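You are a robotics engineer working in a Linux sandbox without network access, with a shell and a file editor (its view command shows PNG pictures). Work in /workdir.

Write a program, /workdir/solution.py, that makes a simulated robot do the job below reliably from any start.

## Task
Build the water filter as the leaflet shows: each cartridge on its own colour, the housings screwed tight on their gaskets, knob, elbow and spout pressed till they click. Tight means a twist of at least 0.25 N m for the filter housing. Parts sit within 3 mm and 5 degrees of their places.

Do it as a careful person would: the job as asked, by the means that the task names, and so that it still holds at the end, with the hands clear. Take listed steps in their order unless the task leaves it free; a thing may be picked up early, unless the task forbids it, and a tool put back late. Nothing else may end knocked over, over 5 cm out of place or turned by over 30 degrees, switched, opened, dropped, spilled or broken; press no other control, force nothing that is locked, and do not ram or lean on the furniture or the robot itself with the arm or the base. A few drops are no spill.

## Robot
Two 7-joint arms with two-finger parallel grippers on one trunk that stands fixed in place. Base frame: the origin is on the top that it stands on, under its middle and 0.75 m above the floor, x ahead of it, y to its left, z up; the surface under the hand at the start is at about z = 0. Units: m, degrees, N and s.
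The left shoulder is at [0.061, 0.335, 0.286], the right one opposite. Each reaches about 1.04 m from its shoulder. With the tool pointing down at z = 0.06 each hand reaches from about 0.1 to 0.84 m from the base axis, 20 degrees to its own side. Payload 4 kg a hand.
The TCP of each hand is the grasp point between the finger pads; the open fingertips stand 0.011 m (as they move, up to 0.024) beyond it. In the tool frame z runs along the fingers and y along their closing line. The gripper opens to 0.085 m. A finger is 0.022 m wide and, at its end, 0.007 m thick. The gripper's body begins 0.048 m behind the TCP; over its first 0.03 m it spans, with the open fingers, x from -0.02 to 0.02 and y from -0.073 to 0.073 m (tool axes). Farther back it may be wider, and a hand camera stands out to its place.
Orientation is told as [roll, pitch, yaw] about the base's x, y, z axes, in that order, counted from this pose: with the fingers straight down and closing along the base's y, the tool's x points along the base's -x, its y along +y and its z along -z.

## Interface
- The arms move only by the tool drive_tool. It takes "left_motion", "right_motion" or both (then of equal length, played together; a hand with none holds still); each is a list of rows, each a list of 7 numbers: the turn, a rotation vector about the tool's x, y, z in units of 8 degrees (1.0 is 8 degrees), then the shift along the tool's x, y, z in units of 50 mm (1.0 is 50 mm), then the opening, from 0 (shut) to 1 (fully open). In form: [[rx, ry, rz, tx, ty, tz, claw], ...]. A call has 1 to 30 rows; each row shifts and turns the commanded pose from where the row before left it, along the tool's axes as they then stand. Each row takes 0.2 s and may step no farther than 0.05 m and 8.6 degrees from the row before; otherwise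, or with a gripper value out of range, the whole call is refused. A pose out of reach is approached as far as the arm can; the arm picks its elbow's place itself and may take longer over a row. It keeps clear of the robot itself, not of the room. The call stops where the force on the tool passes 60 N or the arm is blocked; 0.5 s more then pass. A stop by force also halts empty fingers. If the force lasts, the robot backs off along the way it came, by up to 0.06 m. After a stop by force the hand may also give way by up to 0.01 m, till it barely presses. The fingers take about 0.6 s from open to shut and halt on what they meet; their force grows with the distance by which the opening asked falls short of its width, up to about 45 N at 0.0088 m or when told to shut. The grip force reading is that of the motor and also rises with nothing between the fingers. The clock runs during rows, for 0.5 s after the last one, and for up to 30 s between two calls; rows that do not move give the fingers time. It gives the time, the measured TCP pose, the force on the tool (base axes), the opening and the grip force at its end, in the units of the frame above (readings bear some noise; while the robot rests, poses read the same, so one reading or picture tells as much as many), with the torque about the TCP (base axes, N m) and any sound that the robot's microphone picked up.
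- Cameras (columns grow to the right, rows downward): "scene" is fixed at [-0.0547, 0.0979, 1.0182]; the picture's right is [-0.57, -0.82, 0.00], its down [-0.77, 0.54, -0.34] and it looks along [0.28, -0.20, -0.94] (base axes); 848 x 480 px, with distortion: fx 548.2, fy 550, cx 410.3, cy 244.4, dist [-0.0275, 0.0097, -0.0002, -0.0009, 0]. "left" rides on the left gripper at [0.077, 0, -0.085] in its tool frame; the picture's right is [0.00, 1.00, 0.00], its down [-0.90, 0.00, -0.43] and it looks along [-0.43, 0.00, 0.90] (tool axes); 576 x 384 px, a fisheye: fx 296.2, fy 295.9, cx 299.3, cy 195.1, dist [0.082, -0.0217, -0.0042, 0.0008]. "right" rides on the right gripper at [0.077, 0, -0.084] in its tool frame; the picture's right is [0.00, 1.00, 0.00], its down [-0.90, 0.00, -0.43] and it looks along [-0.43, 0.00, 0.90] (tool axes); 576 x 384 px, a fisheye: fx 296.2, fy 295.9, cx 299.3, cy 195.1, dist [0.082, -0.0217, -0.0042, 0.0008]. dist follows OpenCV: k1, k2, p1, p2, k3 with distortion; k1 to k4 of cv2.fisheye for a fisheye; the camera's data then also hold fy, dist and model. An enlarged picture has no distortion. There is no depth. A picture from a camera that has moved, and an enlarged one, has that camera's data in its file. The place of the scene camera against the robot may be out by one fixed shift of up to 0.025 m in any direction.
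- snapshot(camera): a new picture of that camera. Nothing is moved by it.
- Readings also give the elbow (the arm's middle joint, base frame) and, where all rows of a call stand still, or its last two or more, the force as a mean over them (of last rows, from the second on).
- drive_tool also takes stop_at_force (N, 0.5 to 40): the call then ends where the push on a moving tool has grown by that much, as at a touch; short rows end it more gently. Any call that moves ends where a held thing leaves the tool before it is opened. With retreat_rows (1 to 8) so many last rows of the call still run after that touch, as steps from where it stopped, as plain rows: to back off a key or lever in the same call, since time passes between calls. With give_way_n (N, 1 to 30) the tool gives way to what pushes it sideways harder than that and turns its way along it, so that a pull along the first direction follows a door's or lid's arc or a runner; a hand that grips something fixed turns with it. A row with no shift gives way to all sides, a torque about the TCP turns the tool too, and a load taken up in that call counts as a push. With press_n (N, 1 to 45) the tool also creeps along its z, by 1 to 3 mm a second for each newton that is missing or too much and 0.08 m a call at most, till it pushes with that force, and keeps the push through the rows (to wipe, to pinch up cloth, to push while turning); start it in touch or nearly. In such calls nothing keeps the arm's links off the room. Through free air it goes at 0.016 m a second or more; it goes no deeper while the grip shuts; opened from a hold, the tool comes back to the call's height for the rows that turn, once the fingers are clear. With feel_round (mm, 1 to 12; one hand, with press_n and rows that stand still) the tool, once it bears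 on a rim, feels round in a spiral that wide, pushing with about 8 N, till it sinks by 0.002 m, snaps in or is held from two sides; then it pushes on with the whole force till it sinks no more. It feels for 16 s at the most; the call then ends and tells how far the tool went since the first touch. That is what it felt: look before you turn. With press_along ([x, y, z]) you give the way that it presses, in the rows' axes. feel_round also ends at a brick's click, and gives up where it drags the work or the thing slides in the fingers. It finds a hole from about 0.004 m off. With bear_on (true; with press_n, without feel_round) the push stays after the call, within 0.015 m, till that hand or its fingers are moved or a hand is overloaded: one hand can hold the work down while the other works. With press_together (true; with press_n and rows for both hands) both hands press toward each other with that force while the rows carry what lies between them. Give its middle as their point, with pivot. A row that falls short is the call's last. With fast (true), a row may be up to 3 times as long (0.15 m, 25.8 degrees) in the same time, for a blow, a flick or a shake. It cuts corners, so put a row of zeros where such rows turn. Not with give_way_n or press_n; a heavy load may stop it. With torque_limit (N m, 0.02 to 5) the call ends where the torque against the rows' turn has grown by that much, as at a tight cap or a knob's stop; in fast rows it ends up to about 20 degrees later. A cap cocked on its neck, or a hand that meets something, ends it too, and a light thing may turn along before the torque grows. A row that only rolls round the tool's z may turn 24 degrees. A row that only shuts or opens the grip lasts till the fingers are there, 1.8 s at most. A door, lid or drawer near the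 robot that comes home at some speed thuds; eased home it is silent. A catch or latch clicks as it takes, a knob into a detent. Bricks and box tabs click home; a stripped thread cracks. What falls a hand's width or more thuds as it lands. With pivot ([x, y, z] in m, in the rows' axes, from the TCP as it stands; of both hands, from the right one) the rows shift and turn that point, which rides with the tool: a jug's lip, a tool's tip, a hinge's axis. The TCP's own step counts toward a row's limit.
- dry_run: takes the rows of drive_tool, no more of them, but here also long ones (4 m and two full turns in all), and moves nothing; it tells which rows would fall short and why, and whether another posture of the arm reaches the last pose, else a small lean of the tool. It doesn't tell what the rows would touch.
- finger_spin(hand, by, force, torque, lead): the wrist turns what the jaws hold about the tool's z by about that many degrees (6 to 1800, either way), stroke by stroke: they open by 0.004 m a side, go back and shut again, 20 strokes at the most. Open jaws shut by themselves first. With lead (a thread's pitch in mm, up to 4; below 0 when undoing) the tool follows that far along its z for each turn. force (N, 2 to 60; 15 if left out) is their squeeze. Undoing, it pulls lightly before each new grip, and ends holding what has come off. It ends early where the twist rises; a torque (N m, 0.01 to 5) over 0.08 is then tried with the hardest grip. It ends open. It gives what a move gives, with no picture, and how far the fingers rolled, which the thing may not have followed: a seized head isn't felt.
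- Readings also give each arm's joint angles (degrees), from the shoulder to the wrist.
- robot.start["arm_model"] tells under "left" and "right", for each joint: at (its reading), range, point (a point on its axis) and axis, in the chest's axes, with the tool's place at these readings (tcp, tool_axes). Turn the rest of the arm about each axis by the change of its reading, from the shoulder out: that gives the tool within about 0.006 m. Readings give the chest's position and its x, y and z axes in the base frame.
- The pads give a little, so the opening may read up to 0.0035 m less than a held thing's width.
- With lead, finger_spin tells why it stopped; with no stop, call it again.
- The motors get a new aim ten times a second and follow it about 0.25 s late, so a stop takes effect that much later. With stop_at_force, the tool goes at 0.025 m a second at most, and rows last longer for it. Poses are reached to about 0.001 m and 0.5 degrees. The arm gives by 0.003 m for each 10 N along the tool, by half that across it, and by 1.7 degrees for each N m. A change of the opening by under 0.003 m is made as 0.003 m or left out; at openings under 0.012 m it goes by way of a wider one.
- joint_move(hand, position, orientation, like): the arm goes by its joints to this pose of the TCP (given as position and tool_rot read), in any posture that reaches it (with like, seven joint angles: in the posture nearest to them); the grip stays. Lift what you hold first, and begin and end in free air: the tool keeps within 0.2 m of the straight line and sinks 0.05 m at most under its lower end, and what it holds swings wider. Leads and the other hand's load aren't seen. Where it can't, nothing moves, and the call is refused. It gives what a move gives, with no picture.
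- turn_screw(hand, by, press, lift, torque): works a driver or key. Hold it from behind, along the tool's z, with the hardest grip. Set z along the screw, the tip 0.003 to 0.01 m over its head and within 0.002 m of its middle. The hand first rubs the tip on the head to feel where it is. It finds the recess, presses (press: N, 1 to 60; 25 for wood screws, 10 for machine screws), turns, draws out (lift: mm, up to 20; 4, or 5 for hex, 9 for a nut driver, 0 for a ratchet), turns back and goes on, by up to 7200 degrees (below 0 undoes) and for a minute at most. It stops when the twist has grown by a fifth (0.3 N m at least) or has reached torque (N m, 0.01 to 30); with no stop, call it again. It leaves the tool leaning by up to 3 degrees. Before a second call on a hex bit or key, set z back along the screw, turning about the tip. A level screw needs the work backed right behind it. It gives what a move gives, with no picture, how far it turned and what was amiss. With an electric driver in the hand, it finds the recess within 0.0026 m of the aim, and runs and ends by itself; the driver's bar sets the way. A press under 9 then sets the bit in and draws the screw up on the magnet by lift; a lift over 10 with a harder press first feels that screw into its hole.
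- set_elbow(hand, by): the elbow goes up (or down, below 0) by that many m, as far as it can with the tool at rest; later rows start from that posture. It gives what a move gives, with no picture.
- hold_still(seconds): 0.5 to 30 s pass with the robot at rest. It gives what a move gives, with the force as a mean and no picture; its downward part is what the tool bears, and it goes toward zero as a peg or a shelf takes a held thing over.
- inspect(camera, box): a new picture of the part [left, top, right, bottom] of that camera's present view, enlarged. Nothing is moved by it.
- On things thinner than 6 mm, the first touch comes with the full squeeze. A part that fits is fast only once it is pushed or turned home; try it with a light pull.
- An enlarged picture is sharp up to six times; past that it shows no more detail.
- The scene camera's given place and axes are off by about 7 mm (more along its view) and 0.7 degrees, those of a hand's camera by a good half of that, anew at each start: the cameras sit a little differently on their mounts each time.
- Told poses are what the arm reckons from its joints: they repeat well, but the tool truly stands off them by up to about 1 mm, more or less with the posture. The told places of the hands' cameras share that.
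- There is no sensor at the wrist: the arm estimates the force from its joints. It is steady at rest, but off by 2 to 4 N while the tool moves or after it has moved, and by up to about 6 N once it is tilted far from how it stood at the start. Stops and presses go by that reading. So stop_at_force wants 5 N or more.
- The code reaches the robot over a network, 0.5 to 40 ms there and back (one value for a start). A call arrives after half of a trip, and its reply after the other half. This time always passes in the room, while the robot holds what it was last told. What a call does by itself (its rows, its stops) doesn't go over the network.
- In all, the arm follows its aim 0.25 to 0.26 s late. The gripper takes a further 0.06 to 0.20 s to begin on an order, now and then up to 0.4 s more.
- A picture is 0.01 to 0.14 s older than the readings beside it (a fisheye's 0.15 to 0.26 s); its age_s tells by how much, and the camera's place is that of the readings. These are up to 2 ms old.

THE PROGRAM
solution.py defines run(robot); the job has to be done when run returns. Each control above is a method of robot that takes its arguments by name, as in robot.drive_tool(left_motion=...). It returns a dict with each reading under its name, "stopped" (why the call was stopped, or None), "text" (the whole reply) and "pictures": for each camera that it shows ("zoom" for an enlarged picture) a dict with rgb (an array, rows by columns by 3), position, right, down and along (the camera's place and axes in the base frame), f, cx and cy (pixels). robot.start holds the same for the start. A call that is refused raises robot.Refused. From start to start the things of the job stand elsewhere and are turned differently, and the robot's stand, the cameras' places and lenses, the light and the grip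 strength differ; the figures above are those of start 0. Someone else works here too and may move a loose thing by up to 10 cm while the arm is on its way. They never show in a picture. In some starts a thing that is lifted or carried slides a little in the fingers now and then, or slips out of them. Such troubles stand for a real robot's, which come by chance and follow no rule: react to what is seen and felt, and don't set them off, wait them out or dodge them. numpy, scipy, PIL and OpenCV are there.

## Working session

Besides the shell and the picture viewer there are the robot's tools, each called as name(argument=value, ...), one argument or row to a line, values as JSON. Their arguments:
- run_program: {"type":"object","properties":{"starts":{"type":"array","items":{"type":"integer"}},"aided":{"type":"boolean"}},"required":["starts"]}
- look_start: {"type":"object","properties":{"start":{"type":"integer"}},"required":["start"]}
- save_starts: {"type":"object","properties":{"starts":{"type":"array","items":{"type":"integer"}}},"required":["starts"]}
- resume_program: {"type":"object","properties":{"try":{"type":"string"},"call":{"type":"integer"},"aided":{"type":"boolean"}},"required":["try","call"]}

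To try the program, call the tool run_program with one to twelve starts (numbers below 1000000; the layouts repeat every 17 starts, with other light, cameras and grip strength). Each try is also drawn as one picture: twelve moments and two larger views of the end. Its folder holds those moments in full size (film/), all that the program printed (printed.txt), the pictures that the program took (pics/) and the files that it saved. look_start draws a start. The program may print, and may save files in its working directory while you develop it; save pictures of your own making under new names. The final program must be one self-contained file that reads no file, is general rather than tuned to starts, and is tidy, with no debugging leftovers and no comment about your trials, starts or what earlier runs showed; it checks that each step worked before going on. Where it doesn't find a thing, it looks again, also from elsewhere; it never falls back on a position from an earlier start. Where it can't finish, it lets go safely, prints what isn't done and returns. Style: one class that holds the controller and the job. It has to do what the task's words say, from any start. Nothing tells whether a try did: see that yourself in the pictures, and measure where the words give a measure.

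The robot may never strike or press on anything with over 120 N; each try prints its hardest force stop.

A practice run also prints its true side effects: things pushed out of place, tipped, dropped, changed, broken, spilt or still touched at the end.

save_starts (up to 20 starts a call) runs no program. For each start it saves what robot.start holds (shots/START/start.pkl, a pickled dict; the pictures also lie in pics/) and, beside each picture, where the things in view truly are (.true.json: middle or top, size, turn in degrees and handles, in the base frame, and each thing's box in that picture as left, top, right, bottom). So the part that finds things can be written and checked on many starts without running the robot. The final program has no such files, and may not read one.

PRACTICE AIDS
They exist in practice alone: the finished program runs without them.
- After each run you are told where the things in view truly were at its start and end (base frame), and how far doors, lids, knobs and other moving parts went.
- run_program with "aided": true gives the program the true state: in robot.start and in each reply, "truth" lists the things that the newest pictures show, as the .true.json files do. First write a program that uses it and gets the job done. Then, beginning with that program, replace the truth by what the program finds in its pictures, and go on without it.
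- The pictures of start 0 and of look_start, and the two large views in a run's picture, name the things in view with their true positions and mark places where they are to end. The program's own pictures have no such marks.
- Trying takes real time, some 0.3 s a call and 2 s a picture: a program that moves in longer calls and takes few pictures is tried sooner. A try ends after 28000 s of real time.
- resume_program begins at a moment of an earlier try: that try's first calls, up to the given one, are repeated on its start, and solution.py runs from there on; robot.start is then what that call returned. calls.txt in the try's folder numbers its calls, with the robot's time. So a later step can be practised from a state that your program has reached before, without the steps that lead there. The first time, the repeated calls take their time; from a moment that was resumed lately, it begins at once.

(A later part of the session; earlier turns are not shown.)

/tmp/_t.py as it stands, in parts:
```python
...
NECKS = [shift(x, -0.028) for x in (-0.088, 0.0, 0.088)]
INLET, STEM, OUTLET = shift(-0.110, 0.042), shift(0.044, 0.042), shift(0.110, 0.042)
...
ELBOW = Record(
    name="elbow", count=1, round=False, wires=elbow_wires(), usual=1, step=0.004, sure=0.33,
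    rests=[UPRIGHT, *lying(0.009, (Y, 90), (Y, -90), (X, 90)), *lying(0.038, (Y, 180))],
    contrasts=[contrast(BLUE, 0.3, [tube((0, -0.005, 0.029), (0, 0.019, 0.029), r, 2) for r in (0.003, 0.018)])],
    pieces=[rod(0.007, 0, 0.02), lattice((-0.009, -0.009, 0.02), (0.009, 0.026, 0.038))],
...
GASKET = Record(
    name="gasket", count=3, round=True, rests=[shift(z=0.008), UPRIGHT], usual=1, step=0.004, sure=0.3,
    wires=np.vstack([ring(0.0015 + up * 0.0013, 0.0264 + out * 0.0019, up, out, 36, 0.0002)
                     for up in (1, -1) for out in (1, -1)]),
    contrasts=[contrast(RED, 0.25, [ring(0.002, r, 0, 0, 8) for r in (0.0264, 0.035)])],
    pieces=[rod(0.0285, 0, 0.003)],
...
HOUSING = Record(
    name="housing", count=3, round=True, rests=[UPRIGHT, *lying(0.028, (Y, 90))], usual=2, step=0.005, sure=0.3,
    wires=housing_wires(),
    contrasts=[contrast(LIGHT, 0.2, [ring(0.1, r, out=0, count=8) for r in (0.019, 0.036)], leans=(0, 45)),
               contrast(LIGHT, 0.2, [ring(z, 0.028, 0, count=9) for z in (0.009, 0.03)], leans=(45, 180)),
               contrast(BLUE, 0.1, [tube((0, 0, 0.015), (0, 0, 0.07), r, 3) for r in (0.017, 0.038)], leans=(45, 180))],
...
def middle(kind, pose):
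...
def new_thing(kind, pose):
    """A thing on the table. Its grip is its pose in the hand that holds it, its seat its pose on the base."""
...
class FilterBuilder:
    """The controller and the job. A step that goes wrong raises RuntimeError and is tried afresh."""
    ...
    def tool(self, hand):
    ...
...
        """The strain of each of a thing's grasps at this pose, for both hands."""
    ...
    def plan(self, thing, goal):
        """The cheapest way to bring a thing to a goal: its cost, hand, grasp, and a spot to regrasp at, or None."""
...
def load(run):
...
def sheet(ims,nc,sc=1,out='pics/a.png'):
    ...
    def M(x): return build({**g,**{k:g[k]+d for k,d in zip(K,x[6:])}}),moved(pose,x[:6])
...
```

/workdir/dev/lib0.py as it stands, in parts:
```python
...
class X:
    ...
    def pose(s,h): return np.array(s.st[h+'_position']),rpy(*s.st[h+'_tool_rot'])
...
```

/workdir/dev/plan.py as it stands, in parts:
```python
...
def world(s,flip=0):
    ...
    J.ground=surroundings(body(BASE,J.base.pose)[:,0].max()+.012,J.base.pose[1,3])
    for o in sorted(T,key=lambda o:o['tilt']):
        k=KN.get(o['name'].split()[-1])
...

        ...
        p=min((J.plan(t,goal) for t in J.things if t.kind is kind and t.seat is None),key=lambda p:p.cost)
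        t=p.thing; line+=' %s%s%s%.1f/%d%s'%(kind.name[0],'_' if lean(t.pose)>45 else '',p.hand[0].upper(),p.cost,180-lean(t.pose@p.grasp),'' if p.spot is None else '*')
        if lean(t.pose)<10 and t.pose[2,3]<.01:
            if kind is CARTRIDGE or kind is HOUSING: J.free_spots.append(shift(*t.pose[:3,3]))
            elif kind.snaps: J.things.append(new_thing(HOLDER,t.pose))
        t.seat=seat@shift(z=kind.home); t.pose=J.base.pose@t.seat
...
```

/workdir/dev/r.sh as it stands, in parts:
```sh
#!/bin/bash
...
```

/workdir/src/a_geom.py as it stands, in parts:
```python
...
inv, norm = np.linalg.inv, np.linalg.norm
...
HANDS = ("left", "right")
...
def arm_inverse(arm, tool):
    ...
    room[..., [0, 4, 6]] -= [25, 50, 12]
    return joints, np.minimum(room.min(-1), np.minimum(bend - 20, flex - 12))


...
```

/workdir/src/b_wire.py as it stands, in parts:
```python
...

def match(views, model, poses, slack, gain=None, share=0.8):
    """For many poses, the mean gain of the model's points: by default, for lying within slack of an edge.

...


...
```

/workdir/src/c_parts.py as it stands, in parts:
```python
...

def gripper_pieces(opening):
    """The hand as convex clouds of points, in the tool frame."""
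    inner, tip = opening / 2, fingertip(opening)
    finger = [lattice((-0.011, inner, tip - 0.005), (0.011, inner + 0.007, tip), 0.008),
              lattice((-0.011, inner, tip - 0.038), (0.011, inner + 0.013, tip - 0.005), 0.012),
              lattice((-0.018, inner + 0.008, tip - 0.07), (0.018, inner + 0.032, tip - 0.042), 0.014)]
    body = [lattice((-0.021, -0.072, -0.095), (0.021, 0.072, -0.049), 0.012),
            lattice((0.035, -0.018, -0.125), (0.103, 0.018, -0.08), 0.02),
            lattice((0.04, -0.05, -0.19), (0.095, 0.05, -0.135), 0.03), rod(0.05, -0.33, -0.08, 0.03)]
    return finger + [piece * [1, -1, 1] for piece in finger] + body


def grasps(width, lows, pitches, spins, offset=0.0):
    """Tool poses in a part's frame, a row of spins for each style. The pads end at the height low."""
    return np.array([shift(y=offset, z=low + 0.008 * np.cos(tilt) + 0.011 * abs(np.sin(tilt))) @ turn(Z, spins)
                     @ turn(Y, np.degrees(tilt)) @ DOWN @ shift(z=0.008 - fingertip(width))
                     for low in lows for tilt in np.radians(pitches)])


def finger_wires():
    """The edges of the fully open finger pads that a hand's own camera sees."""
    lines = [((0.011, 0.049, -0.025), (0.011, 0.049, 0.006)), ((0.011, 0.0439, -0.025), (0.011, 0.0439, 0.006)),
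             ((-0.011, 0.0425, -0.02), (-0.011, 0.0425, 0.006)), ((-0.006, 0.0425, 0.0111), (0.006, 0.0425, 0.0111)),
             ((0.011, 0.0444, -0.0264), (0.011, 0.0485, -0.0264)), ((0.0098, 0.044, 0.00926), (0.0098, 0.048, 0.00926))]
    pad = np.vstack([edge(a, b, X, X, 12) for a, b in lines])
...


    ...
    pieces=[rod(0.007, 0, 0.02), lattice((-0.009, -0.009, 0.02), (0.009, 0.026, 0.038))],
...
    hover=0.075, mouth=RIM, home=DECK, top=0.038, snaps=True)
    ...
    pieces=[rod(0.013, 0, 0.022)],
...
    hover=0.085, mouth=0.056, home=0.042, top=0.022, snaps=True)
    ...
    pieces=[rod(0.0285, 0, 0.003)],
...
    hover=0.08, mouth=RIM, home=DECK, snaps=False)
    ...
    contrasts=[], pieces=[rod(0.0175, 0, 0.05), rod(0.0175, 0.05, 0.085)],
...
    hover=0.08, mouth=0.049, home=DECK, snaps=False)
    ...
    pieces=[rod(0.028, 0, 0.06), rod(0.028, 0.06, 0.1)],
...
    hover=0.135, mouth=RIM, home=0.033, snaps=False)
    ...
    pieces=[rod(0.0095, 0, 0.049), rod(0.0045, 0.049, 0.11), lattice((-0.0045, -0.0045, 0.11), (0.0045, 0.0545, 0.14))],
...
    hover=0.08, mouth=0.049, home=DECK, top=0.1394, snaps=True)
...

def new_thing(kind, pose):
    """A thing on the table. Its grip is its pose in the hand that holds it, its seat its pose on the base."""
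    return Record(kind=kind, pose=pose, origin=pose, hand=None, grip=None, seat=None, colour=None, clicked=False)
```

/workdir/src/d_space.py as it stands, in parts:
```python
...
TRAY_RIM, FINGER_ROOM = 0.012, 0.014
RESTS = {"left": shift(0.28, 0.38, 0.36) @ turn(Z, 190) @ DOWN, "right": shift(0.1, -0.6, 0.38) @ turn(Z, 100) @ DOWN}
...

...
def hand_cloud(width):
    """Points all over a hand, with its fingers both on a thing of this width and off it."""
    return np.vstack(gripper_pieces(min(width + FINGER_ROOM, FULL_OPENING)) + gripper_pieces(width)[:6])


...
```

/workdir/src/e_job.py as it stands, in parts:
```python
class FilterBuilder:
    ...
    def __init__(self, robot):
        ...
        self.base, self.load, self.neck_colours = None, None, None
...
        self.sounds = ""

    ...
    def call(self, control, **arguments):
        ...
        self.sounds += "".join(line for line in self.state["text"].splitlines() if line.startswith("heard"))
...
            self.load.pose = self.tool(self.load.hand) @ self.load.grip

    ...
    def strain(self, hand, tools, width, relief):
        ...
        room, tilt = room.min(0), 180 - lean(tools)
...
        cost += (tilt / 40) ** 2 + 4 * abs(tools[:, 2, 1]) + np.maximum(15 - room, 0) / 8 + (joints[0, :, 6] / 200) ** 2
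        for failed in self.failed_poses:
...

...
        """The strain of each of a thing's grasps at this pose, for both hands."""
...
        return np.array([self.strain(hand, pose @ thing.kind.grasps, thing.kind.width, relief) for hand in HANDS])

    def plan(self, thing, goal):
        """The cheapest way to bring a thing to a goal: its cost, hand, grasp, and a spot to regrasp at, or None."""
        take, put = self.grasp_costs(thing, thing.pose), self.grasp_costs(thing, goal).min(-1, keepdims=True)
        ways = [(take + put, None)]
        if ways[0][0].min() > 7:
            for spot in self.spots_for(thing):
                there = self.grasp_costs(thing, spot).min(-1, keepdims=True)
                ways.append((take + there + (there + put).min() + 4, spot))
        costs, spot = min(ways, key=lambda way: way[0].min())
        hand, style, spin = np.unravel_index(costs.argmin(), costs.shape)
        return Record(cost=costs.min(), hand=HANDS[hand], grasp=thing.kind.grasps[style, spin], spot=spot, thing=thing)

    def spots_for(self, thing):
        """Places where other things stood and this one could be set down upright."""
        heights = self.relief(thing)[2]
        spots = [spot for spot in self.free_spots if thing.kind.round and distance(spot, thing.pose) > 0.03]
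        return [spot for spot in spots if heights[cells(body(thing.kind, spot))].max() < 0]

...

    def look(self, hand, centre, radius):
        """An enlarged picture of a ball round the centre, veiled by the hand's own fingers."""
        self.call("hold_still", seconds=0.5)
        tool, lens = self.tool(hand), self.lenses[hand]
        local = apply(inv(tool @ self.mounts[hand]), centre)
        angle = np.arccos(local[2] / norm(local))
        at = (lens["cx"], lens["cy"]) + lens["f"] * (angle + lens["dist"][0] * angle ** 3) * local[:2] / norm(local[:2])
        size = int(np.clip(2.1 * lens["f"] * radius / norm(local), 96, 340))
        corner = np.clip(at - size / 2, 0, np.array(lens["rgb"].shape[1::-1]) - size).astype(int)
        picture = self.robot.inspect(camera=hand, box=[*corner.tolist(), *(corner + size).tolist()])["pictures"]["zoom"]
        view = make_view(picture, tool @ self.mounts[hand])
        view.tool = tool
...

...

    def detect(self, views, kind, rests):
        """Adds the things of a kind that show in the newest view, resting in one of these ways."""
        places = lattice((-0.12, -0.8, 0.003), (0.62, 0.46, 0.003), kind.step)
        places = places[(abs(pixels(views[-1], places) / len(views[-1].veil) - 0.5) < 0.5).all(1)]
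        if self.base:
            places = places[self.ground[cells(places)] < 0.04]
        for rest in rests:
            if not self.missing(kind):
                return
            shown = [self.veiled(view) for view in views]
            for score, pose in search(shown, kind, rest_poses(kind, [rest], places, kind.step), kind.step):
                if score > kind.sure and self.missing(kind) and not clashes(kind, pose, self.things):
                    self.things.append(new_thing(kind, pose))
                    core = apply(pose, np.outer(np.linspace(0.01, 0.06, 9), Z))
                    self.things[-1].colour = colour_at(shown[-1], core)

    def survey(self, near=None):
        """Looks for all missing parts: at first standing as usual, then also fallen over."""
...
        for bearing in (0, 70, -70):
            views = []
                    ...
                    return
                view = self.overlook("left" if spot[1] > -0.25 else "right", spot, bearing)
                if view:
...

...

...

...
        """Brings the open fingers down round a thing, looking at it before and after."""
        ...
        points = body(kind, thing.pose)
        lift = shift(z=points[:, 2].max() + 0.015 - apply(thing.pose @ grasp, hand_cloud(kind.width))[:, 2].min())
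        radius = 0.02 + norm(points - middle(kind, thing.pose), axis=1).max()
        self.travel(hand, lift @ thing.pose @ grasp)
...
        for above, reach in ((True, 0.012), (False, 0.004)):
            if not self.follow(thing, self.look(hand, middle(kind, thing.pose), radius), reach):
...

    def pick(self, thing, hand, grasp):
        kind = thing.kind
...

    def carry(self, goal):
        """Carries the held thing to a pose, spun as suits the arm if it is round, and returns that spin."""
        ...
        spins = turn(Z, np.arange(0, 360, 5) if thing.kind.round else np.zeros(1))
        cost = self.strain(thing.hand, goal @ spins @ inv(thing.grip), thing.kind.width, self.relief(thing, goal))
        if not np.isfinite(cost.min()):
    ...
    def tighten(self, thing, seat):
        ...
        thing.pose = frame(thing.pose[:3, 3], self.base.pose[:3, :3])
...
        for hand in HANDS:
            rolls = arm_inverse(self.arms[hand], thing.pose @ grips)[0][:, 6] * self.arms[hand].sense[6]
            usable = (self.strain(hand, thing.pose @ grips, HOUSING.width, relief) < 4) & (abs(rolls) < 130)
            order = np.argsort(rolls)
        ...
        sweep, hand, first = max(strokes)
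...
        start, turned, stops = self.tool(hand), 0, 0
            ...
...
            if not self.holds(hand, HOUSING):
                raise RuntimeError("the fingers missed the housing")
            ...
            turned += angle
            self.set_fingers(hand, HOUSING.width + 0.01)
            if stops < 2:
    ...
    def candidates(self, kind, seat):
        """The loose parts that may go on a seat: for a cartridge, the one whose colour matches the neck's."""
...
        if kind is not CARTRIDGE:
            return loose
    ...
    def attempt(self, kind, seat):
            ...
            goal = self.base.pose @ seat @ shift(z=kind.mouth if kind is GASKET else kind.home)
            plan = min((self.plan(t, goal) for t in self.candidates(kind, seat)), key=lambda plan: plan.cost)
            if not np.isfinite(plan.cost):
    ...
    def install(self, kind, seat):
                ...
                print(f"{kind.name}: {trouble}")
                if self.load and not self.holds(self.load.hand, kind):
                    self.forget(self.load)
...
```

```bash
cd /workdir && python3 - <<'E'
p='src/c_parts.py'; s=open(p).read()
a=s.index('def gripper_pieces'); b=s.index('def grasps')
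s=s[:a]+'''def gripper_pieces(opening):
    """The hand as convex clouds of points, in the tool frame: four for each finger, then its body."""
    inner, tip = opening / 2, fingertip(opening)
    swing = np.degrees(np.arctan2(inner - 0.0049, tip + 0.0325))
    knuckle = apply(shift(y=0.0306, z=-0.083) @ turn(X, 41.2 - swing), (0, 0.0315, -0.0041))
    link = np.linspace(knuckle, (0, inner + 0.0257, tip - 0.051), 6)[:, None]
    finger = [lattice((-0.011, inner, tip - 0.005), (0.011, inner + 0.007, tip), 0.008),
              lattice((-0.011, inner, tip - 0.038), (0.011, inner + 0.013, tip - 0.005), 0.012),
              lattice((-0.018, inner + 0.006, tip - 0.055), (0.018, inner + 0.026, tip - 0.042), 0.014),
              (link + lattice((-0.014, -0.007, 0), (0.014, 0.007, 0.005), 0.014)).reshape(-1, 3)]
    body = [lattice((-0.021, -0.045, -0.095), (0.021, 0.045, -0.049), 0.012),
            lattice((0.035, -0.018, -0.125), (0.103, 0.018, -0.08), 0.015),
            lattice((0.04, -0.05, -0.19), (0.095, 0.05, -0.135), 0.03), rod(0.05, -0.33, -0.08, 0.03)]
    return finger + [piece * [1, -1, 1] for piece in finger] + body


'''+s[b:]
open(p,'w').write(s)
p='src/d_space.py'; s=open(p).read()
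s=s.replace("gripper_pieces(width)[:6]","gripper_pieces(width)[:8]")
open(p,'w').write(s)
p='dev/plan.py'; s=open(p).read()
s=s.replace("key=lambda o:o['tilt']","key=lambda o:o.get('tilt',0)")
open(p,'w').write(s)
E
cat > /tmp/g.py <<'E'
ims=[]
for n in (0,3,5):
  st=pickle.load(open(f'shots/{n}/start.pkl','rb')); p=st['pictures']['scene']; C=camera_pose(p)
  J=FilterBuilder(Record(start=st))
  for h in HANDS:
    T=J.tool(h); K=np.array([[p['f'],0,p['cx']],[0,p['fy'],p['cy']],[0,0,1]])
    pr=lambda P: cv2.projectPoints(apply(inv(C)@T,P),np.zeros(3),np.zeros(3),K,np.array(p['dist']))[0][:,0]
    c=pr(np.array([[0,0,-.06]]))[0]; M=np.array([[3,0,270-3*c[0]],[0,3,270-3*c[1]]])
    im=cv2.warpAffine(p['rgb'][:,:,::-1],M,(540,540),flags=cv2.INTER_CUBIC); im=(255*(im/255.)**.6).astype(np.uint8)
    for pc in gripper_pieces(.085): cv2.polylines(im,[cv2.convexHull((pr(pc)@M[:,:2].T+M[:,2]).astype(np.int32))],True,(0,255,0),1,cv2.LINE_AA)
    ims.append(im)
sheet(ims,3)
E
dev/r.sh /tmp/g.py; dev/r.sh dev/plan.py 1
```

```text
0  eR2.6/12 kL1.1/6 gR0.8/0 gR0.3/0 gL1.7/0 cR0.1/8 cL0.8/24 cL0.9/24 hL0.0/0 hL0.5/15 h_R8.9/44 sR0.3/12 6s
1  eLinf/54 kR1.4/18 gR0.3/0 gL0.3/0 gL2.0/0 cL0.0/0 cR0.1/8 cL0.4/15 hR1.0/24 h_R4.9/50 h_R6.6/27 sR2.6/24 4s
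2  eR1.9/6 kR1.2/12 gR0.4/0 gL0.5/0 gL1.8/0 cR0.0/0 cL0.1/8 cR0.9/15 hL0.8/24 h_R5.0/27 h_R7.8/14 sR0.1/6 5s
3  eL4.5/42 kR1.2/12 gR0.4/0 gR0.3/0 gR0.3/0 cR0.0/0 cL0.0/0 cR0.0/0 hR0.3/8 hL0.3/15 h_R10.6/31 sR0.1/6 6s
4  eR3.5/12 kR1.1/6 gL0.8/0 gR0.3/0 gR0.3/0 cR0.3/8 cR0.0/0 cR0.0/0 hR0.5/16 h_R6.1/20 h_R3.6/41 sR0.3/6 4s
5  eR3.1/6 kR1.2/12 gL0.3/0 gR0.3/0 gR0.3/0 cL0.0/0 cR0.0/0 cR0.0/0 hR0.3/15 hL0.5/15 h_R3.9/42 sR0.3/12 4s
6  eR3.0/6 kR1.2/12 gR0.3/0 gR0.4/0 gL0.7/0 cR0.0/0 cL0.0/0 cR0.1/8 hL0.8/24 h_R5.0/50 h_R10.8/43 sR0.1/6 6s
7  eR1.8/11 kR1.2/11 gR0.3/0 gR0.3/0 gR0.4/0 cR0.0/0 cR0.0/0 cR0.0/0 hL0.3/15 hR0.4/15 h_R5.0/27 sR0.1/5 4s
8  eR1.9/5 kR1.2/11 gR0.3/0 gL0.5/0 gL1.1/0 cR0.0/0 cL0.0/0 cR0.5/16 hL0.9/23 h_R5.3/34 h_R18.2/30* sR0.1/5 6s
9  eR2.2/12 kR1.4/12 gR0.3/0 gR0.3/0 gLinf/0 cR0.0/0 cR0.0/0 cL1.4/32 hL0.3/8 hR0.6/15 h_L5.0/20 sR1.3/6 5s
10  eR1.7/6 kR1.2/12 gR0.3/0 gR0.3/0 gR0.6/0 cR0.0/0 cL0.0/0 cR0.1/0 hL0.3/15 h_R5.0/27 h_R9.4/34 sR0.1/6 6s
11  eLinf/54 kR1.2/12 gL0.3/0 gR0.8/0 gR0.3/0 cL0.0/0 cR0.1/7 cR0.0/0 hL1.0/24 h_R6.9/20 h_R8.2/38 sR0.2/6 6s
12  eR2.8/6 kR1.2/12 gL0.4/0 gR0.3/0 gR0.3/0 cL0.2/0 cR0.0/0 cL1.0/24 hL0.4/15 h_R8.9/38 h_R11.6/31 sR0.2/6 6s
13  eR2.0/12 kR1.2/12 gR0.3/0 gR0.3/0 gR0.3/0 cR0.0/0 cL0.0/0 cR0.0/0 hL0.3/15 hR0.3/15 h_R3.9/26 sR0.1/6 4s
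14  eR7.7/42 kR1.2/12 gL0.3/0 gR1.0/0 gR0.3/0 cL0.2/0 cR0.1/8 cR0.0/0 hL0.9/24 h_R4.7/27 h_R4.2/41 sR0.2/6 3s
15  eLinf/54 kR1.6/18 gR0.8/0 gR0.8/0 gR0.5/0 cR0.1/8 cR0.1/8 cR0.2/8 hR1.9/32 h_R4.3/26 h_R10.7/31 sR1.4/6 5s
16  eR2.3/6 kR1.2/12 gR0.3/0 gR0.3/0 gR0.3/0 cR0.0/0 cR0.0/0 cR0.0/0 hL0.3/15 h_R3.5/41 h_Linf/1 sR0.6/12 6s
```

View /workdir/pics/a.png

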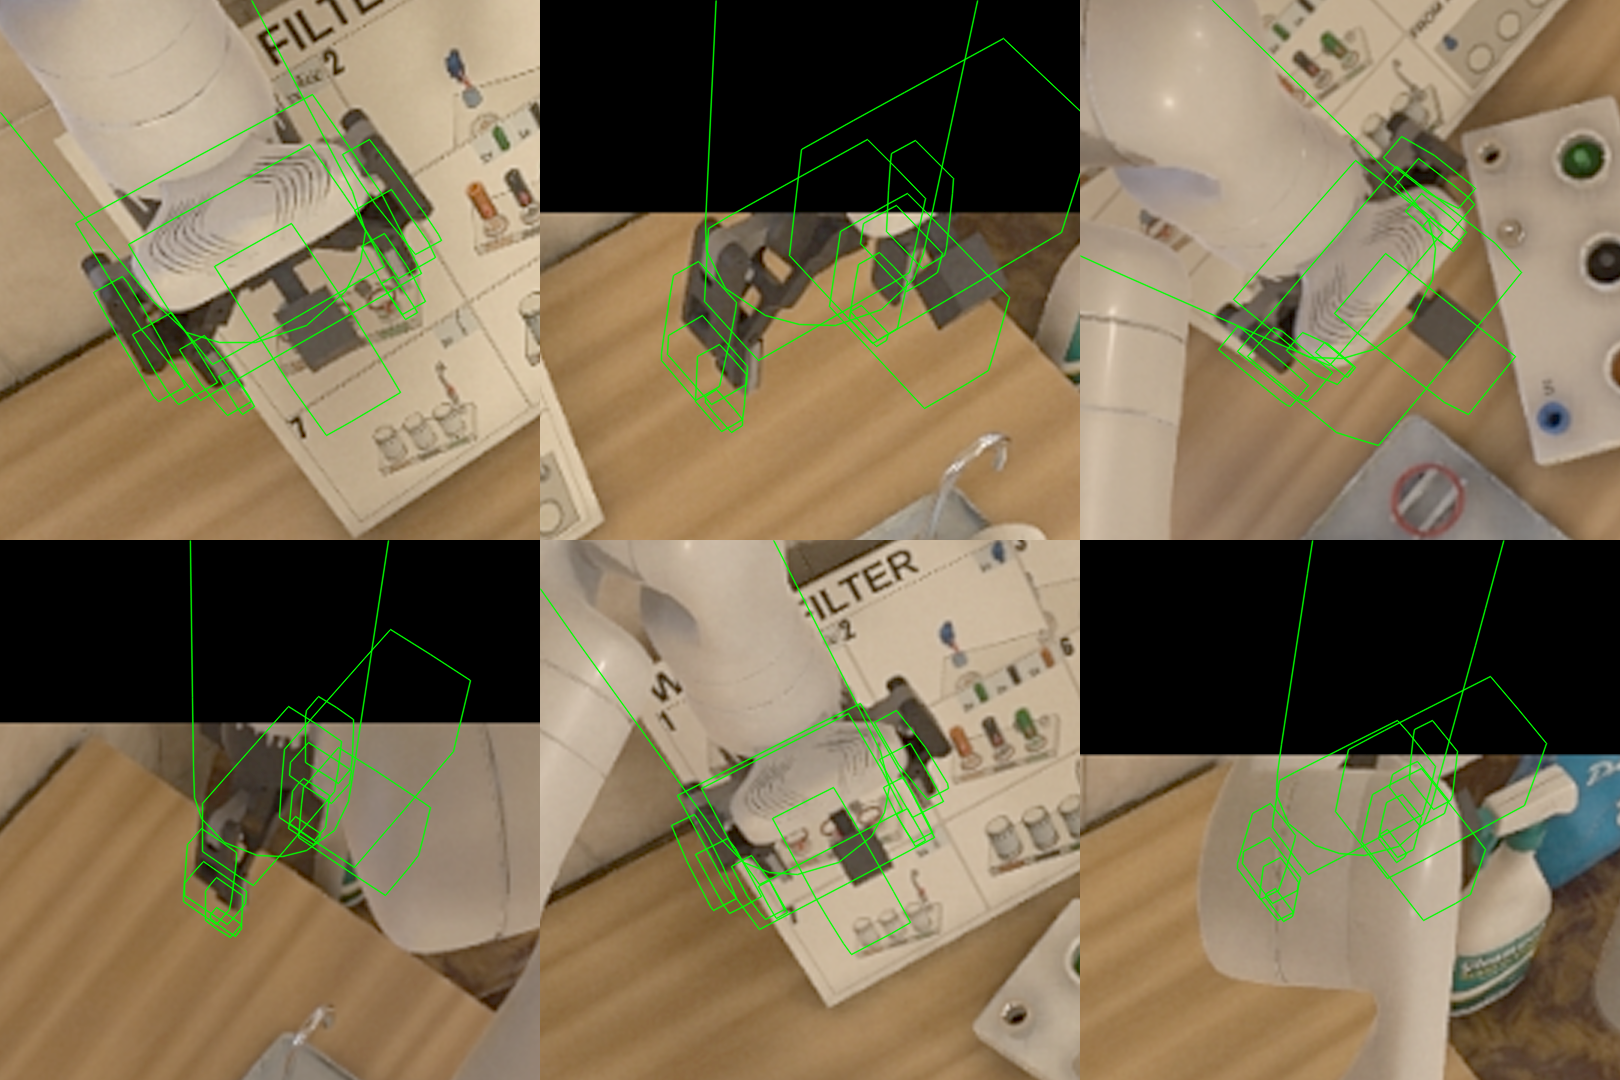

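```bash
cd /workdir && cat > /tmp/p2.py <<'E'
exec(open('dev/plan.py').read().split('rng=np')[0])
rng=np.random.default_rng(1)
J=world(9)
for t in J.things:
    if t.kind is GASKET:
        c=J.grasp_costs(t,t.pose); print(t.pose[:3,3],c.min((1,2)),[arm_inverse(J.arms[h],t.pose@GASKET.grasps)[1].max().round(1) for h in HANDS])
for n in NECKS: print(J.grasp_costs(t,J.base.pose@n@shift(z=.046)).min((1,2)))
for s in (8,11,15,18,21,26,29):
    J=world(s%17); J.things=[t for t in J.things if t.kind is not HOUSING]+[new_thing(HOUSING,p) for n,p in pickle.load(open(f'dev/things{s}.pkl','rb')) if n=='housing']
    t=[t for t in J.things if t.kind is ELBOW][0]
    tr=cKDTree(np.vstack([body(x.kind,x.pose) for x in J.things if x.kind is HOUSING]))
    print(s,'gap %.3f'%tr.query(body(ELBOW,t.pose))[0].min(),J.grasp_costs(t,t.pose).min((1,2)),J.grasp_costs(t,J.base.pose@INLET@shift(z=.03)).min((1,2)),J.plan(t,J.base.pose@INLET@shift(z=.03)).cost)
E
dev/r.sh /tmp/p2.py
```

```text
[0.297 0.121 0.012] [0.932 0.06 ] [np.float64(9.2), np.float64(33.2)]
[0.297 0.205 0.012] [1.7316 0.0603] [np.float64(3.2), np.float64(44.3)]
[0.297 0.289 0.012] [inf inf] [np.float64(-0.4), np.float64(39.5)]
[0.0002 0.0002]
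[0.0003 0.0006]
[0.0001 0.    ]
8 gap 0.078 [  inf 1.175] [0.2661 0.2454] 1.9247516603119217
11 gap 0.035 [   inf 1.9712] [0.2037 1.5217] inf
15 gap 0.075 [   inf 1.8328] [3.7436 0.4112] inf
18 gap 0.031 [   inf 1.1413] [0.228  0.3606] 1.6430051322915256
21 gap 0.074 [   inf 0.6574] [0.2263 1.0127] 3.540842033136092
26 gap 0.077 [1.5883 1.9358] [0.297  0.2331] 2.2410231574477297
29 gap 0.015 [3.7597 5.3839] [0.2023 0.5702] inf
```

```bash
cd /workdir && python3 - <<'E'
p='src/a_geom.py'; s=open(p).read()
s=s.replace("flex - 12","flex - 4")
open(p,'w').write(s)
p='src/d_space.py'; s=open(p).read()
s=s.replace('''shift(0.1, -0.6, 0.38) @ turn(Z, 100)''','''shift(0.0, -0.63, 0.38) @ turn(Z, 80)''')
open(p,'w').write(s)
p='src/e_job.py'; s=open(p).read()
s=s.replace('''        own_side = tools[:, 1, 3] > -0.42 if hand == "left" else tools[:, 1, 3] < 0.25
        cost = np.where((room > 0) & own_side & (tilt < 90), 0, np.inf)
''','''        other = HANDS[hand == "left"]
        arm_line = np.linspace(self.arms[hand].shoulder, tools[:, :3, 3], 12)
        apart = np.minimum(norm((arm_line - self.arms[other].shoulder)[..., :2], axis=-1).min(0) - 0.15,
                           norm((arm_line - RESTS[other][:3, 3])[..., :2], axis=-1).min(0) - 0.2)
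        cost = np.where((room > 0) & (apart > 0) & (tilt < 90), np.maximum(1 - apart / 0.08, 0), np.inf)
''')
open(p,'w').write(s)
E
dev/r.sh /tmp/p2.py | tail -7;  dev/r.sh dev/plan.py 2 | sed -E 's/ [gc][LR][0-9]\.[0-9]\/[0-9]+//g'
cat > /tmp/p3.py <<'E'
exec(open('dev/plan.py').read().split('rng=np')[0])
rng=np.random.default_rng(1)
for s in range(17):
    J=world(s)
    for t in J.things:
        if t.kind is HOUSING and lean(t.pose)>45 and norm(middle(HOUSING,t.pose)[:2]-(.06,-.33))<.2:
            m=middle(HOUSING,t.pose); l=''
            for a in range(0,360,20):
                t.pose=shift(*m)@turn(Z,a)@turn(Y,90)@shift(z=-.05)
                l+=' %.0f'%J.grasp_costs(t,t.pose).min()
            print(s,m[:2],l)
E
dev/r.sh /tmp/p3.py
```

```text
8 gap 0.078 [5.5513 0.988 ] [0.2661 0.2454] 1.737745219235332
11 gap 0.035 [2.8318 1.4559] [0.8281 1.5217] inf
15 gap 0.075 [5.9213 1.8328] [3.8475 0.4112] 11.2744399635255
18 gap 0.031 [2.8313 0.9313] [0.228  0.3606] 1.4329763044246044
21 gap 0.074 [2.4085 0.4499] [0.7341 1.0127] 2.7969214134899554
26 gap 0.077 [1.7442 1.9136] [0.297  0.2331] 2.1564712544155924
29 gap 0.015 [3.6119 5.3839] [0.2023 0.5702] inf
0  eR2.0/6 kR1.0/6 hL0.4/0 hR1.0/15 h_L4.6/33 sR0.3/12 5s
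1  eR1.4/6 kR1.4/18 hR1.2/24 h_R7.1/17 h_Linf/1 sR2.6/24 6s
2  eR1.6/6 kR1.2/12 hR1.0/24 h_R4.1/42 h_R6.0/27 sR0.1/6 4s
3  eR3.2/12 kR1.0/6 hR0.2/8 hR0.7/24 h_R3.5/41 sR0.1/6 4s
4  eR2.8/12 kR1.0/6 hR0.5/16 h_R7.7/32 h_Linf/1 sR0.3/6 7s
5  eR2.3/6 kR1.0/6 hR0.3/15 hR0.8/15 h_R9.5/14 sR0.3/12 6s
6  eR2.3/12 kR1.2/12 hR1.0/24 h_R3.9/41 h_L9.3/56 sR0.1/6 6s
7  eR1.3/5 kR1.0/5 hR0.5/15 hR0.7/23 h_R4.0/50 sR0.1/5 4s
8  eR1.7/5 kR1.2/11 hR1.1/23 h_R4.7/41 h_R8.7/26 sR0.1/5 5s
9  eR2.2/6 kR1.4/12 hR0.6/15 hR1.4/32 h_R6.4/20 sR1.3/6 4s
10  eR1.3/0 kR1.0/6 hR0.9/24 h_R4.5/27 h_R7.1/20 sR0.1/6 5s
11  eLinf/54 kR1.2/12 hR1.2/24 h_R12.3/43 h_R9.6/44 sR0.2/6 6s
12  eR3.5/6 kR1.0/6 hR0.7/24 h_L4.1/35 h_R5.9/49 sR0.2/6 4s
13  eR1.4/6 kR1.0/6 hR0.4/15 hR0.7/24 h_R4.0/50 sR0.1/6 4s
14  eR7.7/42 kR1.2/12 hR1.0/24 h_R6.2/20 h_R8.4/26 sR0.2/6 5s
15  eL8.3/48 kR1.6/18 hR1.9/32 h_R5.5/41 h_R5.9/34 sR1.4/6 3s
16  eR0.9/0 kR1.0/6 hR0.9/24 h_R5.2/41 h_R7.2/45 sR0.6/12 5s
1 [ 0.091 -0.476]  3 4 5 7 10 inf inf 6 4 3 2 1 1 1 1 1 1 3
3 [ 0.161 -0.473]  3 inf 7 5 4 7 inf 6 4 4 2 1 1 2 3 3 3 4
6 [ 0.068 -0.448]  5 6 6 inf inf inf inf 6 6 4 2 1 1 1 1 1 2 3
8 [ 0.014 -0.427]  7 inf inf inf inf inf 7 7 5 3 2 1 1 1 2 2 2 5
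9 [ 0.186 -0.408]  3 inf 7 5 5 9 inf inf 12 8 6 inf inf 5 4 5 inf 10
12 [ 0.15  -0.476]  2 2 4 4 4 6 inf 6 4 4 2 1 1 0 0 1 1 1
16 [ 0.135 -0.449]  2 4 5 inf 7 inf inf inf 6 5 3 2 1 1 2 1 1 1
```

```bash
cd /workdir && python3 - <<'E'
p='src/c_parts.py'; s=open(p).read()
a=s.index('def grasps('); b=s.index('def finger_wires')
s=s[:a]+'''def grasps(width, lows, pitches, spins, offset=0.0):
    """Tool poses in a part's frame, a row of spins for each style. The pads end at the height low.

    A round part may be put down in another spin than it was taken in; for others each spin is a style of its own.
    """
    poses = np.array([shift(y=offset, z=low + 0.008 * np.cos(tilt) + 0.011 * abs(np.sin(tilt))) @ turn(Z, spins)
                      @ turn(Y, np.degrees(tilt)) @ DOWN @ shift(z=0.008 - fingertip(width))
                      for low in lows for tilt in np.radians(pitches)])
    return Record(width=width, poses=poses if spins is ROUND else poses.reshape(-1, 1, 4, 4))


'''+s[b:]
s=s.replace("width=0.018, grasps=grasps(0.018, [0.021], np.arange(-54, 55, 6), ACROSS).reshape(-1, 1, 4, 4),",
"grasps=[grasps(0.018, [0.021], np.arange(-54, 55, 3), ACROSS),\n            grasps(0.0346, [0.021], np.arange(-54, 55, 3), ACROSS - 90, offset=0.0083)],")
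s=s.replace("width=0.026, grasps=grasps(0.026, [0.005], np.arange(-54, 55, 6), ROUND),","grasps=[grasps(0.026, [0.008], np.arange(-54, 55, 6), ROUND)],")
s=s.replace("width=0.0065, grasps=(turn(Z, ROUND) @ shift(y=0.0252, z=0.0006 + fingertip(0.0065)) @ DOWN)[None],","grasps=[Record(width=0.0065, poses=turn(Z, ROUND[None]) @ shift(y=0.0252, z=0.0006 + fingertip(0.0065)) @ DOWN)],")
s=s.replace("width=0.035, grasps=grasps(0.035, [0.052], np.arange(-72, 73, 8), ROUND),","grasps=[grasps(0.035, [0.052], np.arange(-136, 137, 8), ROUND)],")
s=s.replace("width=0.0553, grasps=grasps(0.0553, [0.07, 0.052], np.arange(-88, 89, 8), ROUND),","grasps=[grasps(0.0553, [0.07, 0.052, 0.03], np.arange(-136, 137, 8), ROUND)],")
s=s.replace("width=0.009, grasps=grasps(0.009, [0.072], np.arange(-30, 31, 6), ACROSS, offset=0.004).reshape(-1, 1, 4, 4),","grasps=[grasps(0.009, [0.072], np.arange(-48, 49, 3), ACROSS, offset=0.004)],")
s=s.replace("hand=None, grip=None, seat=None, colour=None, clicked=False)","hand=None, width=None, grip=None, seat=None, colour=None,\n                  fast=False)")
open(p,'w').write(s)

p='src/e_job.py'; s=open(p).read()
s=s.replace("clicked","fast")
a=s.index('    def grasp_costs'); b=s.index('    # ------------------------------------------------------------ looking')
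s=s[:a]+'''    def grasp_costs(self, thing, pose):
        """The strain of a thing's grasps at this pose, by hand, family, style and spin."""
        relief = self.relief(thing, pose)
        costs = np.array([[self.strain(hand, pose @ family.poses, family.width, relief) for family in thing.kind.grasps]
                          for hand in HANDS])
        return costs + np.array([self_blocked(thing.kind, family) for family in thing.kind.grasps])[..., None]

    def plan(self, thing, goal, spots=()):
        """The cheapest grasp that takes a thing to the goal, if given, and by way of one of the spots, if given."""
        kind, take = thing.kind, self.grasp_costs(thing, thing.pose)
        put = None if goal is None else self.grasp_costs(thing, goal).min(-1, keepdims=True)
        ways = [(take + (np.inf if goal is None else put), None)]
        for rest in kind.lays:
            for pose in rest_poses(kind, [rest], np.reshape(spots, (-1, 3)), np.inf):
                there = self.grasp_costs(thing, pose).min(-1, keepdims=True)
                ways.append((take + there + 4 + (lean(rest) > 45) + (0 if goal is None else (there + put).min()), pose))
        costs, stop = min(ways, key=lambda way: way[0].min())
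        hand, family, style, spin = np.unravel_index(costs.argmin(), costs.shape)
        return Record(cost=costs.min(), thing=thing, stop=stop, hand=HANDS[hand], width=kind.grasps[family].width,
                      grasp=kind.grasps[family].poses[style, spin])

    def choose(self, things, goal):
        """A plan for one of the things: straight to the goal, with a regrasp, or first moving a neighbour away."""
        plan = min((self.plan(thing, goal) for thing in things), key=lambda plan: plan.cost)
        if plan.cost > 14:
            spots = self.bare_spots()
            plan = min((self.plan(thing, goal, spots) for thing in things), key=lambda plan: plan.cost)
            here = middle(plan.thing.kind, plan.thing.pose)
            for other in sorted(self.loose(*PARTS), key=lambda other: norm(middle(other.kind, other.pose) - here))[1:4]:
                if np.isinf(plan.cost):
                    plan = self.plan(other, None, [spot for spot in spots if norm(spot - here) > 0.15])
        if np.isinf(plan.cost):
            raise RuntimeError("there is no way to bring it to its seat")
        return plan

'''+s[b:]
s=s.replace('''    def missing(self, kind):
        return kind.count - sum(thing.kind.name == kind.name for thing in self.things if hasattr(thing.kind, "name"))
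''','''    def missing(self, kind):
        return kind.count - sum(thing.kind is kind for thing in self.things)

    def loose(self, *kinds):
        return [thing for kind in kinds for thing in self.things if thing.kind is kind and thing.seat is None]

    def bare_spots(self):
        """A few places where the pictures show nothing but table or tray."""
        spots, heights = [], self.relief()[-1]
        for station in STATIONS:
            view = self.overlook(nearer_hand(station), station)
            if view:
                places = lattice((0.14, -0.62, 0), (0.5, 0.3, 0), 0.01)
                room = sample(bare_room(view), pixels(view, places)[None])[0] * view.camera[2, 3] / view.f
                for place in places[np.argsort(-room)[:np.sum(room > 0.055)]]:
                    if heights[cells(place)] < 0 and all(norm(place - spot) > 0.12 for spot in spots):
                        spots.append(place)
            if len(spots) > 3:
                break
        return spots
''')
s=s.replace('''        stations = [np.array([*station, 0]) for station in STATIONS]
        if near is not None:
            stations = [near * (1, 1, 0), *sorted(stations, key=lambda station: norm(station - near))]
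''','''        stations = STATIONS if near is None else [near * (1, 1, 0), *STATIONS[np.argsort(norm(STATIONS - near, axis=1))]]
''')
s=s.replace('''self.overlook("left" if spot[1] > -0.25 else "right", spot, bearing)''','''self.overlook(nearer_hand(spot), spot, bearing)''')
s=s.replace('''    def holds(self, hand, kind):
        return -0.004 < self.state[hand + "_gripper_width"] - kind.width < 0.003

    def straddle(self, thing, hand, grasp):''','''    def holds(self, hand, width):
        return -0.004 < self.state[hand + "_gripper_width"] - width < 0.003

    def straddle(self, thing, hand, grasp, width):''')
s=s.replace('''hand_cloud(kind.width))[:, 2].min())''','''hand_cloud(width))[:, 2].min())''')
s=s.replace('''        self.set_fingers(hand, kind.width + FINGER_ROOM)
        for above''','''        self.set_fingers(hand, width + FINGER_ROOM)
        for above''')
a=s.index('    def pick('); b=s.index('    def carry(')
s=s[:a]+'''    def pick(self, plan):
        thing, hand, kind = plan.thing, plan.hand, plan.thing.kind
        self.straddle(thing, hand, plan.grasp, plan.width)
        self.set_fingers(hand, 0)
        if not self.holds(hand, plan.width):
            self.failed_poses.append(self.tool(hand))
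            self.set_fingers(hand, plan.width + FINGER_ROOM)
            raise RuntimeError("the fingers missed it")
        grip = inv(self.tool(hand)) @ thing.pose
        thing.grip = shift(y=-apply(grip, plan.grasp[:3, 3])[1]) @ grip
        thing.hand, thing.width, thing.origin, self.load = hand, plan.width, thing.pose, thing
        if self.drive(hand, shift(z=0.03) @ self.tool(hand), step=0.005, stop_at_force=20):
            self.release()
            raise RuntimeError("it doesn't come up")
        if kind.snaps and lean(thing.origin) < 10 and thing.origin[2, 3] < 0.01:
            self.things.append(new_thing(HOLDER, thing.origin))

    def release(self):
        thing, self.load = self.load, None
        self.set_fingers(thing.hand, thing.width + FINGER_ROOM)

'''+s[b:]
s=s.replace("inv(thing.grip), thing.kind.width, self.relief","inv(thing.grip), thing.width, self.relief")
s=s.replace("self.set_fingers(hand, kind.width + FINGER_ROOM)\n        self.examine","self.set_fingers(hand, 0.05)\n        self.examine")
s=s.replace('''        grips = grasps(HOUSING.width, [0.074], [0], ROUND)[0]
''','''        width = HOUSING.grasps[0].width
        grips = grasps(width, [0.074], [0], ROUND).poses[0]
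''')
s=s.replace("thing.pose @ grips, HOUSING.width, relief","thing.pose @ grips, width, relief").replace("self.straddle(thing, hand, grips[first])","self.straddle(thing, hand, grips[first], width)").replace("self.holds(hand, HOUSING)","self.holds(hand, width)").replace("HOUSING.width + 0.01","width + 0.01")
s=s.replace("        loose = [thing for thing in self.things if thing.kind is kind and thing.seat is None]\n","        loose = self.loose(kind)\n")
a=s.index("            plan = min((self.plan(t, goal) for t in self.candidates"); b=s.index("        if self.load:\n            self.insert(seat)")
s=s[:a]+'''            plan = self.choose(self.candidates(kind, seat), goal)
            thing = plan.thing
            self.pick(plan)
            if plan.stop is not None:
                self.set_down(plan.stop @ self.carry(plan.stop))
                return False
'''+s[b:]
s=s.replace("not self.holds(self.load.hand, kind)","not self.holds(self.load.hand, self.load.width)")
s=s.replace("self.free_spots, self.failed_poses = [], []","self.failed_poses = []")
s=s.replace('''        costs = np.array([[self.strain(hand, pose @ family.poses, family.width, relief) for family in thing.kind.grasps]
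                          for hand in HANDS])
        return costs + np.array([self_blocked(thing.kind, family) for family in thing.kind.grasps])[..., None]
''','''        return np.array([[self.strain(hand, pose @ family.poses, family.width, relief) + family.cramp
                          for family in thing.kind.grasps] for hand in HANDS])
''')
s=s.replace("for rest in kind.lays:","for rest in kind.rests if kind.round else ():")
open(p,'w').write(s)

p='src/d_space.py'; s=open(p).read()
s=s.replace("STATIONS = [(0.30, -0.38), (0.28, -0.58), (0.08, -0.62), (0.28, 0.17), (0.34, -0.14), (0.45, -0.5), (0.2, 0.0)]",
"STATIONS = np.array([(0.30, -0.40, 0), (0.24, -0.58, 0), (0.28, 0.17, 0), (0.08, -0.58, 0), (0.34, -0.14, 0),\n                     (0.45, -0.5, 0), (0.2, 0.0, 0)])")
s+='''

def nearer_hand(place):
    return "left" if place[1] > -0.25 else "right"
'''
open(p,'w').write(s)
p='src/b_wire.py'; s=open(p).read()
s=s.replace('''def match(views''','''def bare_room(view):
    """For each pixel, how many pixels away the nearest marked edge or the picture's border is."""
    smooth = cv2.GaussianBlur(view.log, (0, 0), 1)
    slope = norm([cv2.Sobel(smooth, cv2.CV_32F, k, 1 - k, scale=1 / 8) for k in (1, 0)], axis=0).max(2)
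    return cv2.distanceTransform(np.uint8((slope < 0.035) & (view.veil > 1)), cv2.DIST_L2, 5)


def match(views''')
open(p,'w').write(s)
p='src/c_parts.py'; s=open(p).read()
s=s.replace('''def new_thing''','''def bar_cramped_grasps(kind):
    """Gives an infinite cost to the styles in which the palm would meet the part itself."""
    for family in kind.grasps:
        points = apply(inv(family.poses[:, 0]), np.vstack(kind.pieces))
        cramped = ((abs(points[..., 0]) < 0.024) & (points[..., 2] < -0.045)).any(-1)
        family.cramp = np.where(cramped, np.inf, 0)[:, None]


for part in PARTS:
    bar_cramped_grasps(part)


def new_thing''')
open(p,'w').write(s)
p='dev/plan.py'; s=open(p).read()
s=s.replace("        t=p.thing;","        if p.cost>14: p=min((J.plan(t,goal,[np.array([.17,-.02,0]),np.array([.42,-.55,0])]) for t in J.loose(kind)),key=lambda p:p.cost)\n        t=p.thing;")
s=s.replace("p.spot","p.stop").replace("            if kind is CARTRIDGE or kind is HOUSING: J.free_spots.append(shift(*t.pose[:3,3]))\n            elif","            if")
s=s.replace("'_' if lean(t.pose)>45 else ''","'_' if lean(t.pose)>45 else 'y' if p.width==.0346 else ''")
open(p,'w').write(s)
E
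dev/r.sh /tmp/p2.py | tail -7;  dev/r.sh dev/plan.py 2 | sed -E 's/ [gc][LR][0-9]\.[0-9]\/[0-9]+//g'; dev/r.sh /tmp/p3.py
cat > /tmp/b.py <<'E'
ims=[]
for run,i in (('runs/011_start0',0),('runs/011_start8',3),('runs/012_start18',5),('runs/012_start29',14),('runs/012_start21',1),('runs/012_start26',4)):
    v=load(run)[i]; r=bare_room(v)*v.camera[2,3]/v.f; im=v.rgb[:,:,::-1].astype(np.uint8).copy(); im[r==0]=(0,0,255); im[r>.055]=(0,255,0); ims.append(im)
sheet(ims,3,.7)
print([(k.name,[int(np.isinf(f.cramp).sum()) for f in k.grasps],len(k.grasps[0].cramp)) for k in PARTS])
E
dev/r.sh /tmp/b.py
```

```text
0  eL1.9/15 kR0.6/6 hL0.4/0 hR1.0/15 h_L4.6/33 sR0.4/3 4s
1  eR1.4/6 kR1.0/18 hR1.2/24 h_R7.1/17 h_R9.9/30* sR5.8/33 7s
2  eR1.6/6 kR0.7/12 hR1.0/24 h_R4.1/42 h_R6.0/27 sR0.5/3 4s
3  eyR1.8/33 kR0.6/6 hR0.2/8 hR0.7/24 h_R3.5/41 sR0.3/3 4s
4  eR2.8/15 kR0.6/6 hR0.5/16 h_R7.7/32 h_R8.4/5* sR0.5/3 7s
5  eR2.3/6 kR0.6/6 hR0.3/15 hR0.8/15 h_R9.5/14 sR0.4/3 4s
6  eR2.2/8 kR0.7/12 hR1.0/24 h_R3.9/41 h_L9.3/56 sR0.3/0 4s
7  eR1.3/2 kR0.6/5 hR0.5/15 hR0.7/23 h_R4.0/50 sR0.3/2 4s
8  eR1.7/5 kR0.7/11 hR1.1/23 h_R4.7/41 h_R8.7/26 sR0.3/0 4s
9  eyR1.8/33 kR0.9/12 hR0.6/15 hR1.4/32 h_R6.0/27 sR1.2/3 4s
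10  eR1.3/3 kR0.6/6 hR0.9/24 h_R4.5/27 h_R7.1/20 sR0.3/3 4s
11  eLinf/54 kR0.7/12 hR1.2/24 h_R12.3/43 h_R9.6/44 sR0.4/3 4s
12  eR3.5/6 kR0.6/6 hR0.7/24 h_L4.1/35 h_R5.9/49 sR0.4/3 4s
13  eR1.4/6 kR0.6/6 hR0.4/15 hR0.7/24 h_R4.0/50 sR0.3/3 4s
14  eR7.7/42 kR0.7/12 hR1.0/24 h_R6.0/27 h_R8.4/26 sR0.4/3 4s
15  eyR1.8/33 kR1.2/18 hR1.9/32 h_R5.5/41 h_R5.9/34 sR1.4/8 4s
16  eR0.9/3 kR0.6/6 hR0.9/24 h_R5.2/41 h_R7.2/45 sR0.6/8 5s
1 [ 0.091 -0.476]  3 2 1 1 1 1 1 2 3 3 2 1 1 1 1 1 1 3
3 [ 0.161 -0.473]  2 3 1 1 2 1 3 3 3 2 2 1 1 2 2 3 3 3
6 [ 0.068 -0.448]  5 2 1 1 1 1 1 2 3 4 2 1 1 1 1 1 2 3
8 [ 0.014 -0.427]  3 2 1 1 1 2 2 2 5 3 2 1 1 1 2 2 2 5
9 [ 0.186 -0.408]  3 inf 7 5 4 4 4 8 12 8 6 6 4 4 4 4 6 10
12 [ 0.15  -0.476]  2 2 1 1 1 1 1 1 1 2 2 1 1 0 0 1 1 1
16 [ 0.135 -0.449]  2 3 2 1 1 1 1 2 2 3 3 2 1 1 1 1 1 1
[('housing', [17], 105), ('gasket', [0], 1), ('cartridge', [0], 35), ('knob', [0], 19), ('elbow', [0, 0], 74), ('spout', [30], 66)]Traceback (most recent call last):
  File "/tmp/_t.py", line 1308, in <module>
    c=J.grasp_costs(t,t.pose); print(t.pose[:3,3],c.min((1,2)),[arm_inverse(J.arms[h],t.pose@GASKET.grasps)[1].max().round(1) for h in HANDS])
                                                                                      ~~~~~~^~~~~~~~~~~~~~
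ValueError: matmul: Input operand 1 has a mismatch in its core dimension 0, with gufunc signature (n?,k),(k,m?)->(n?,m?) (size 1 is different from 4)
```

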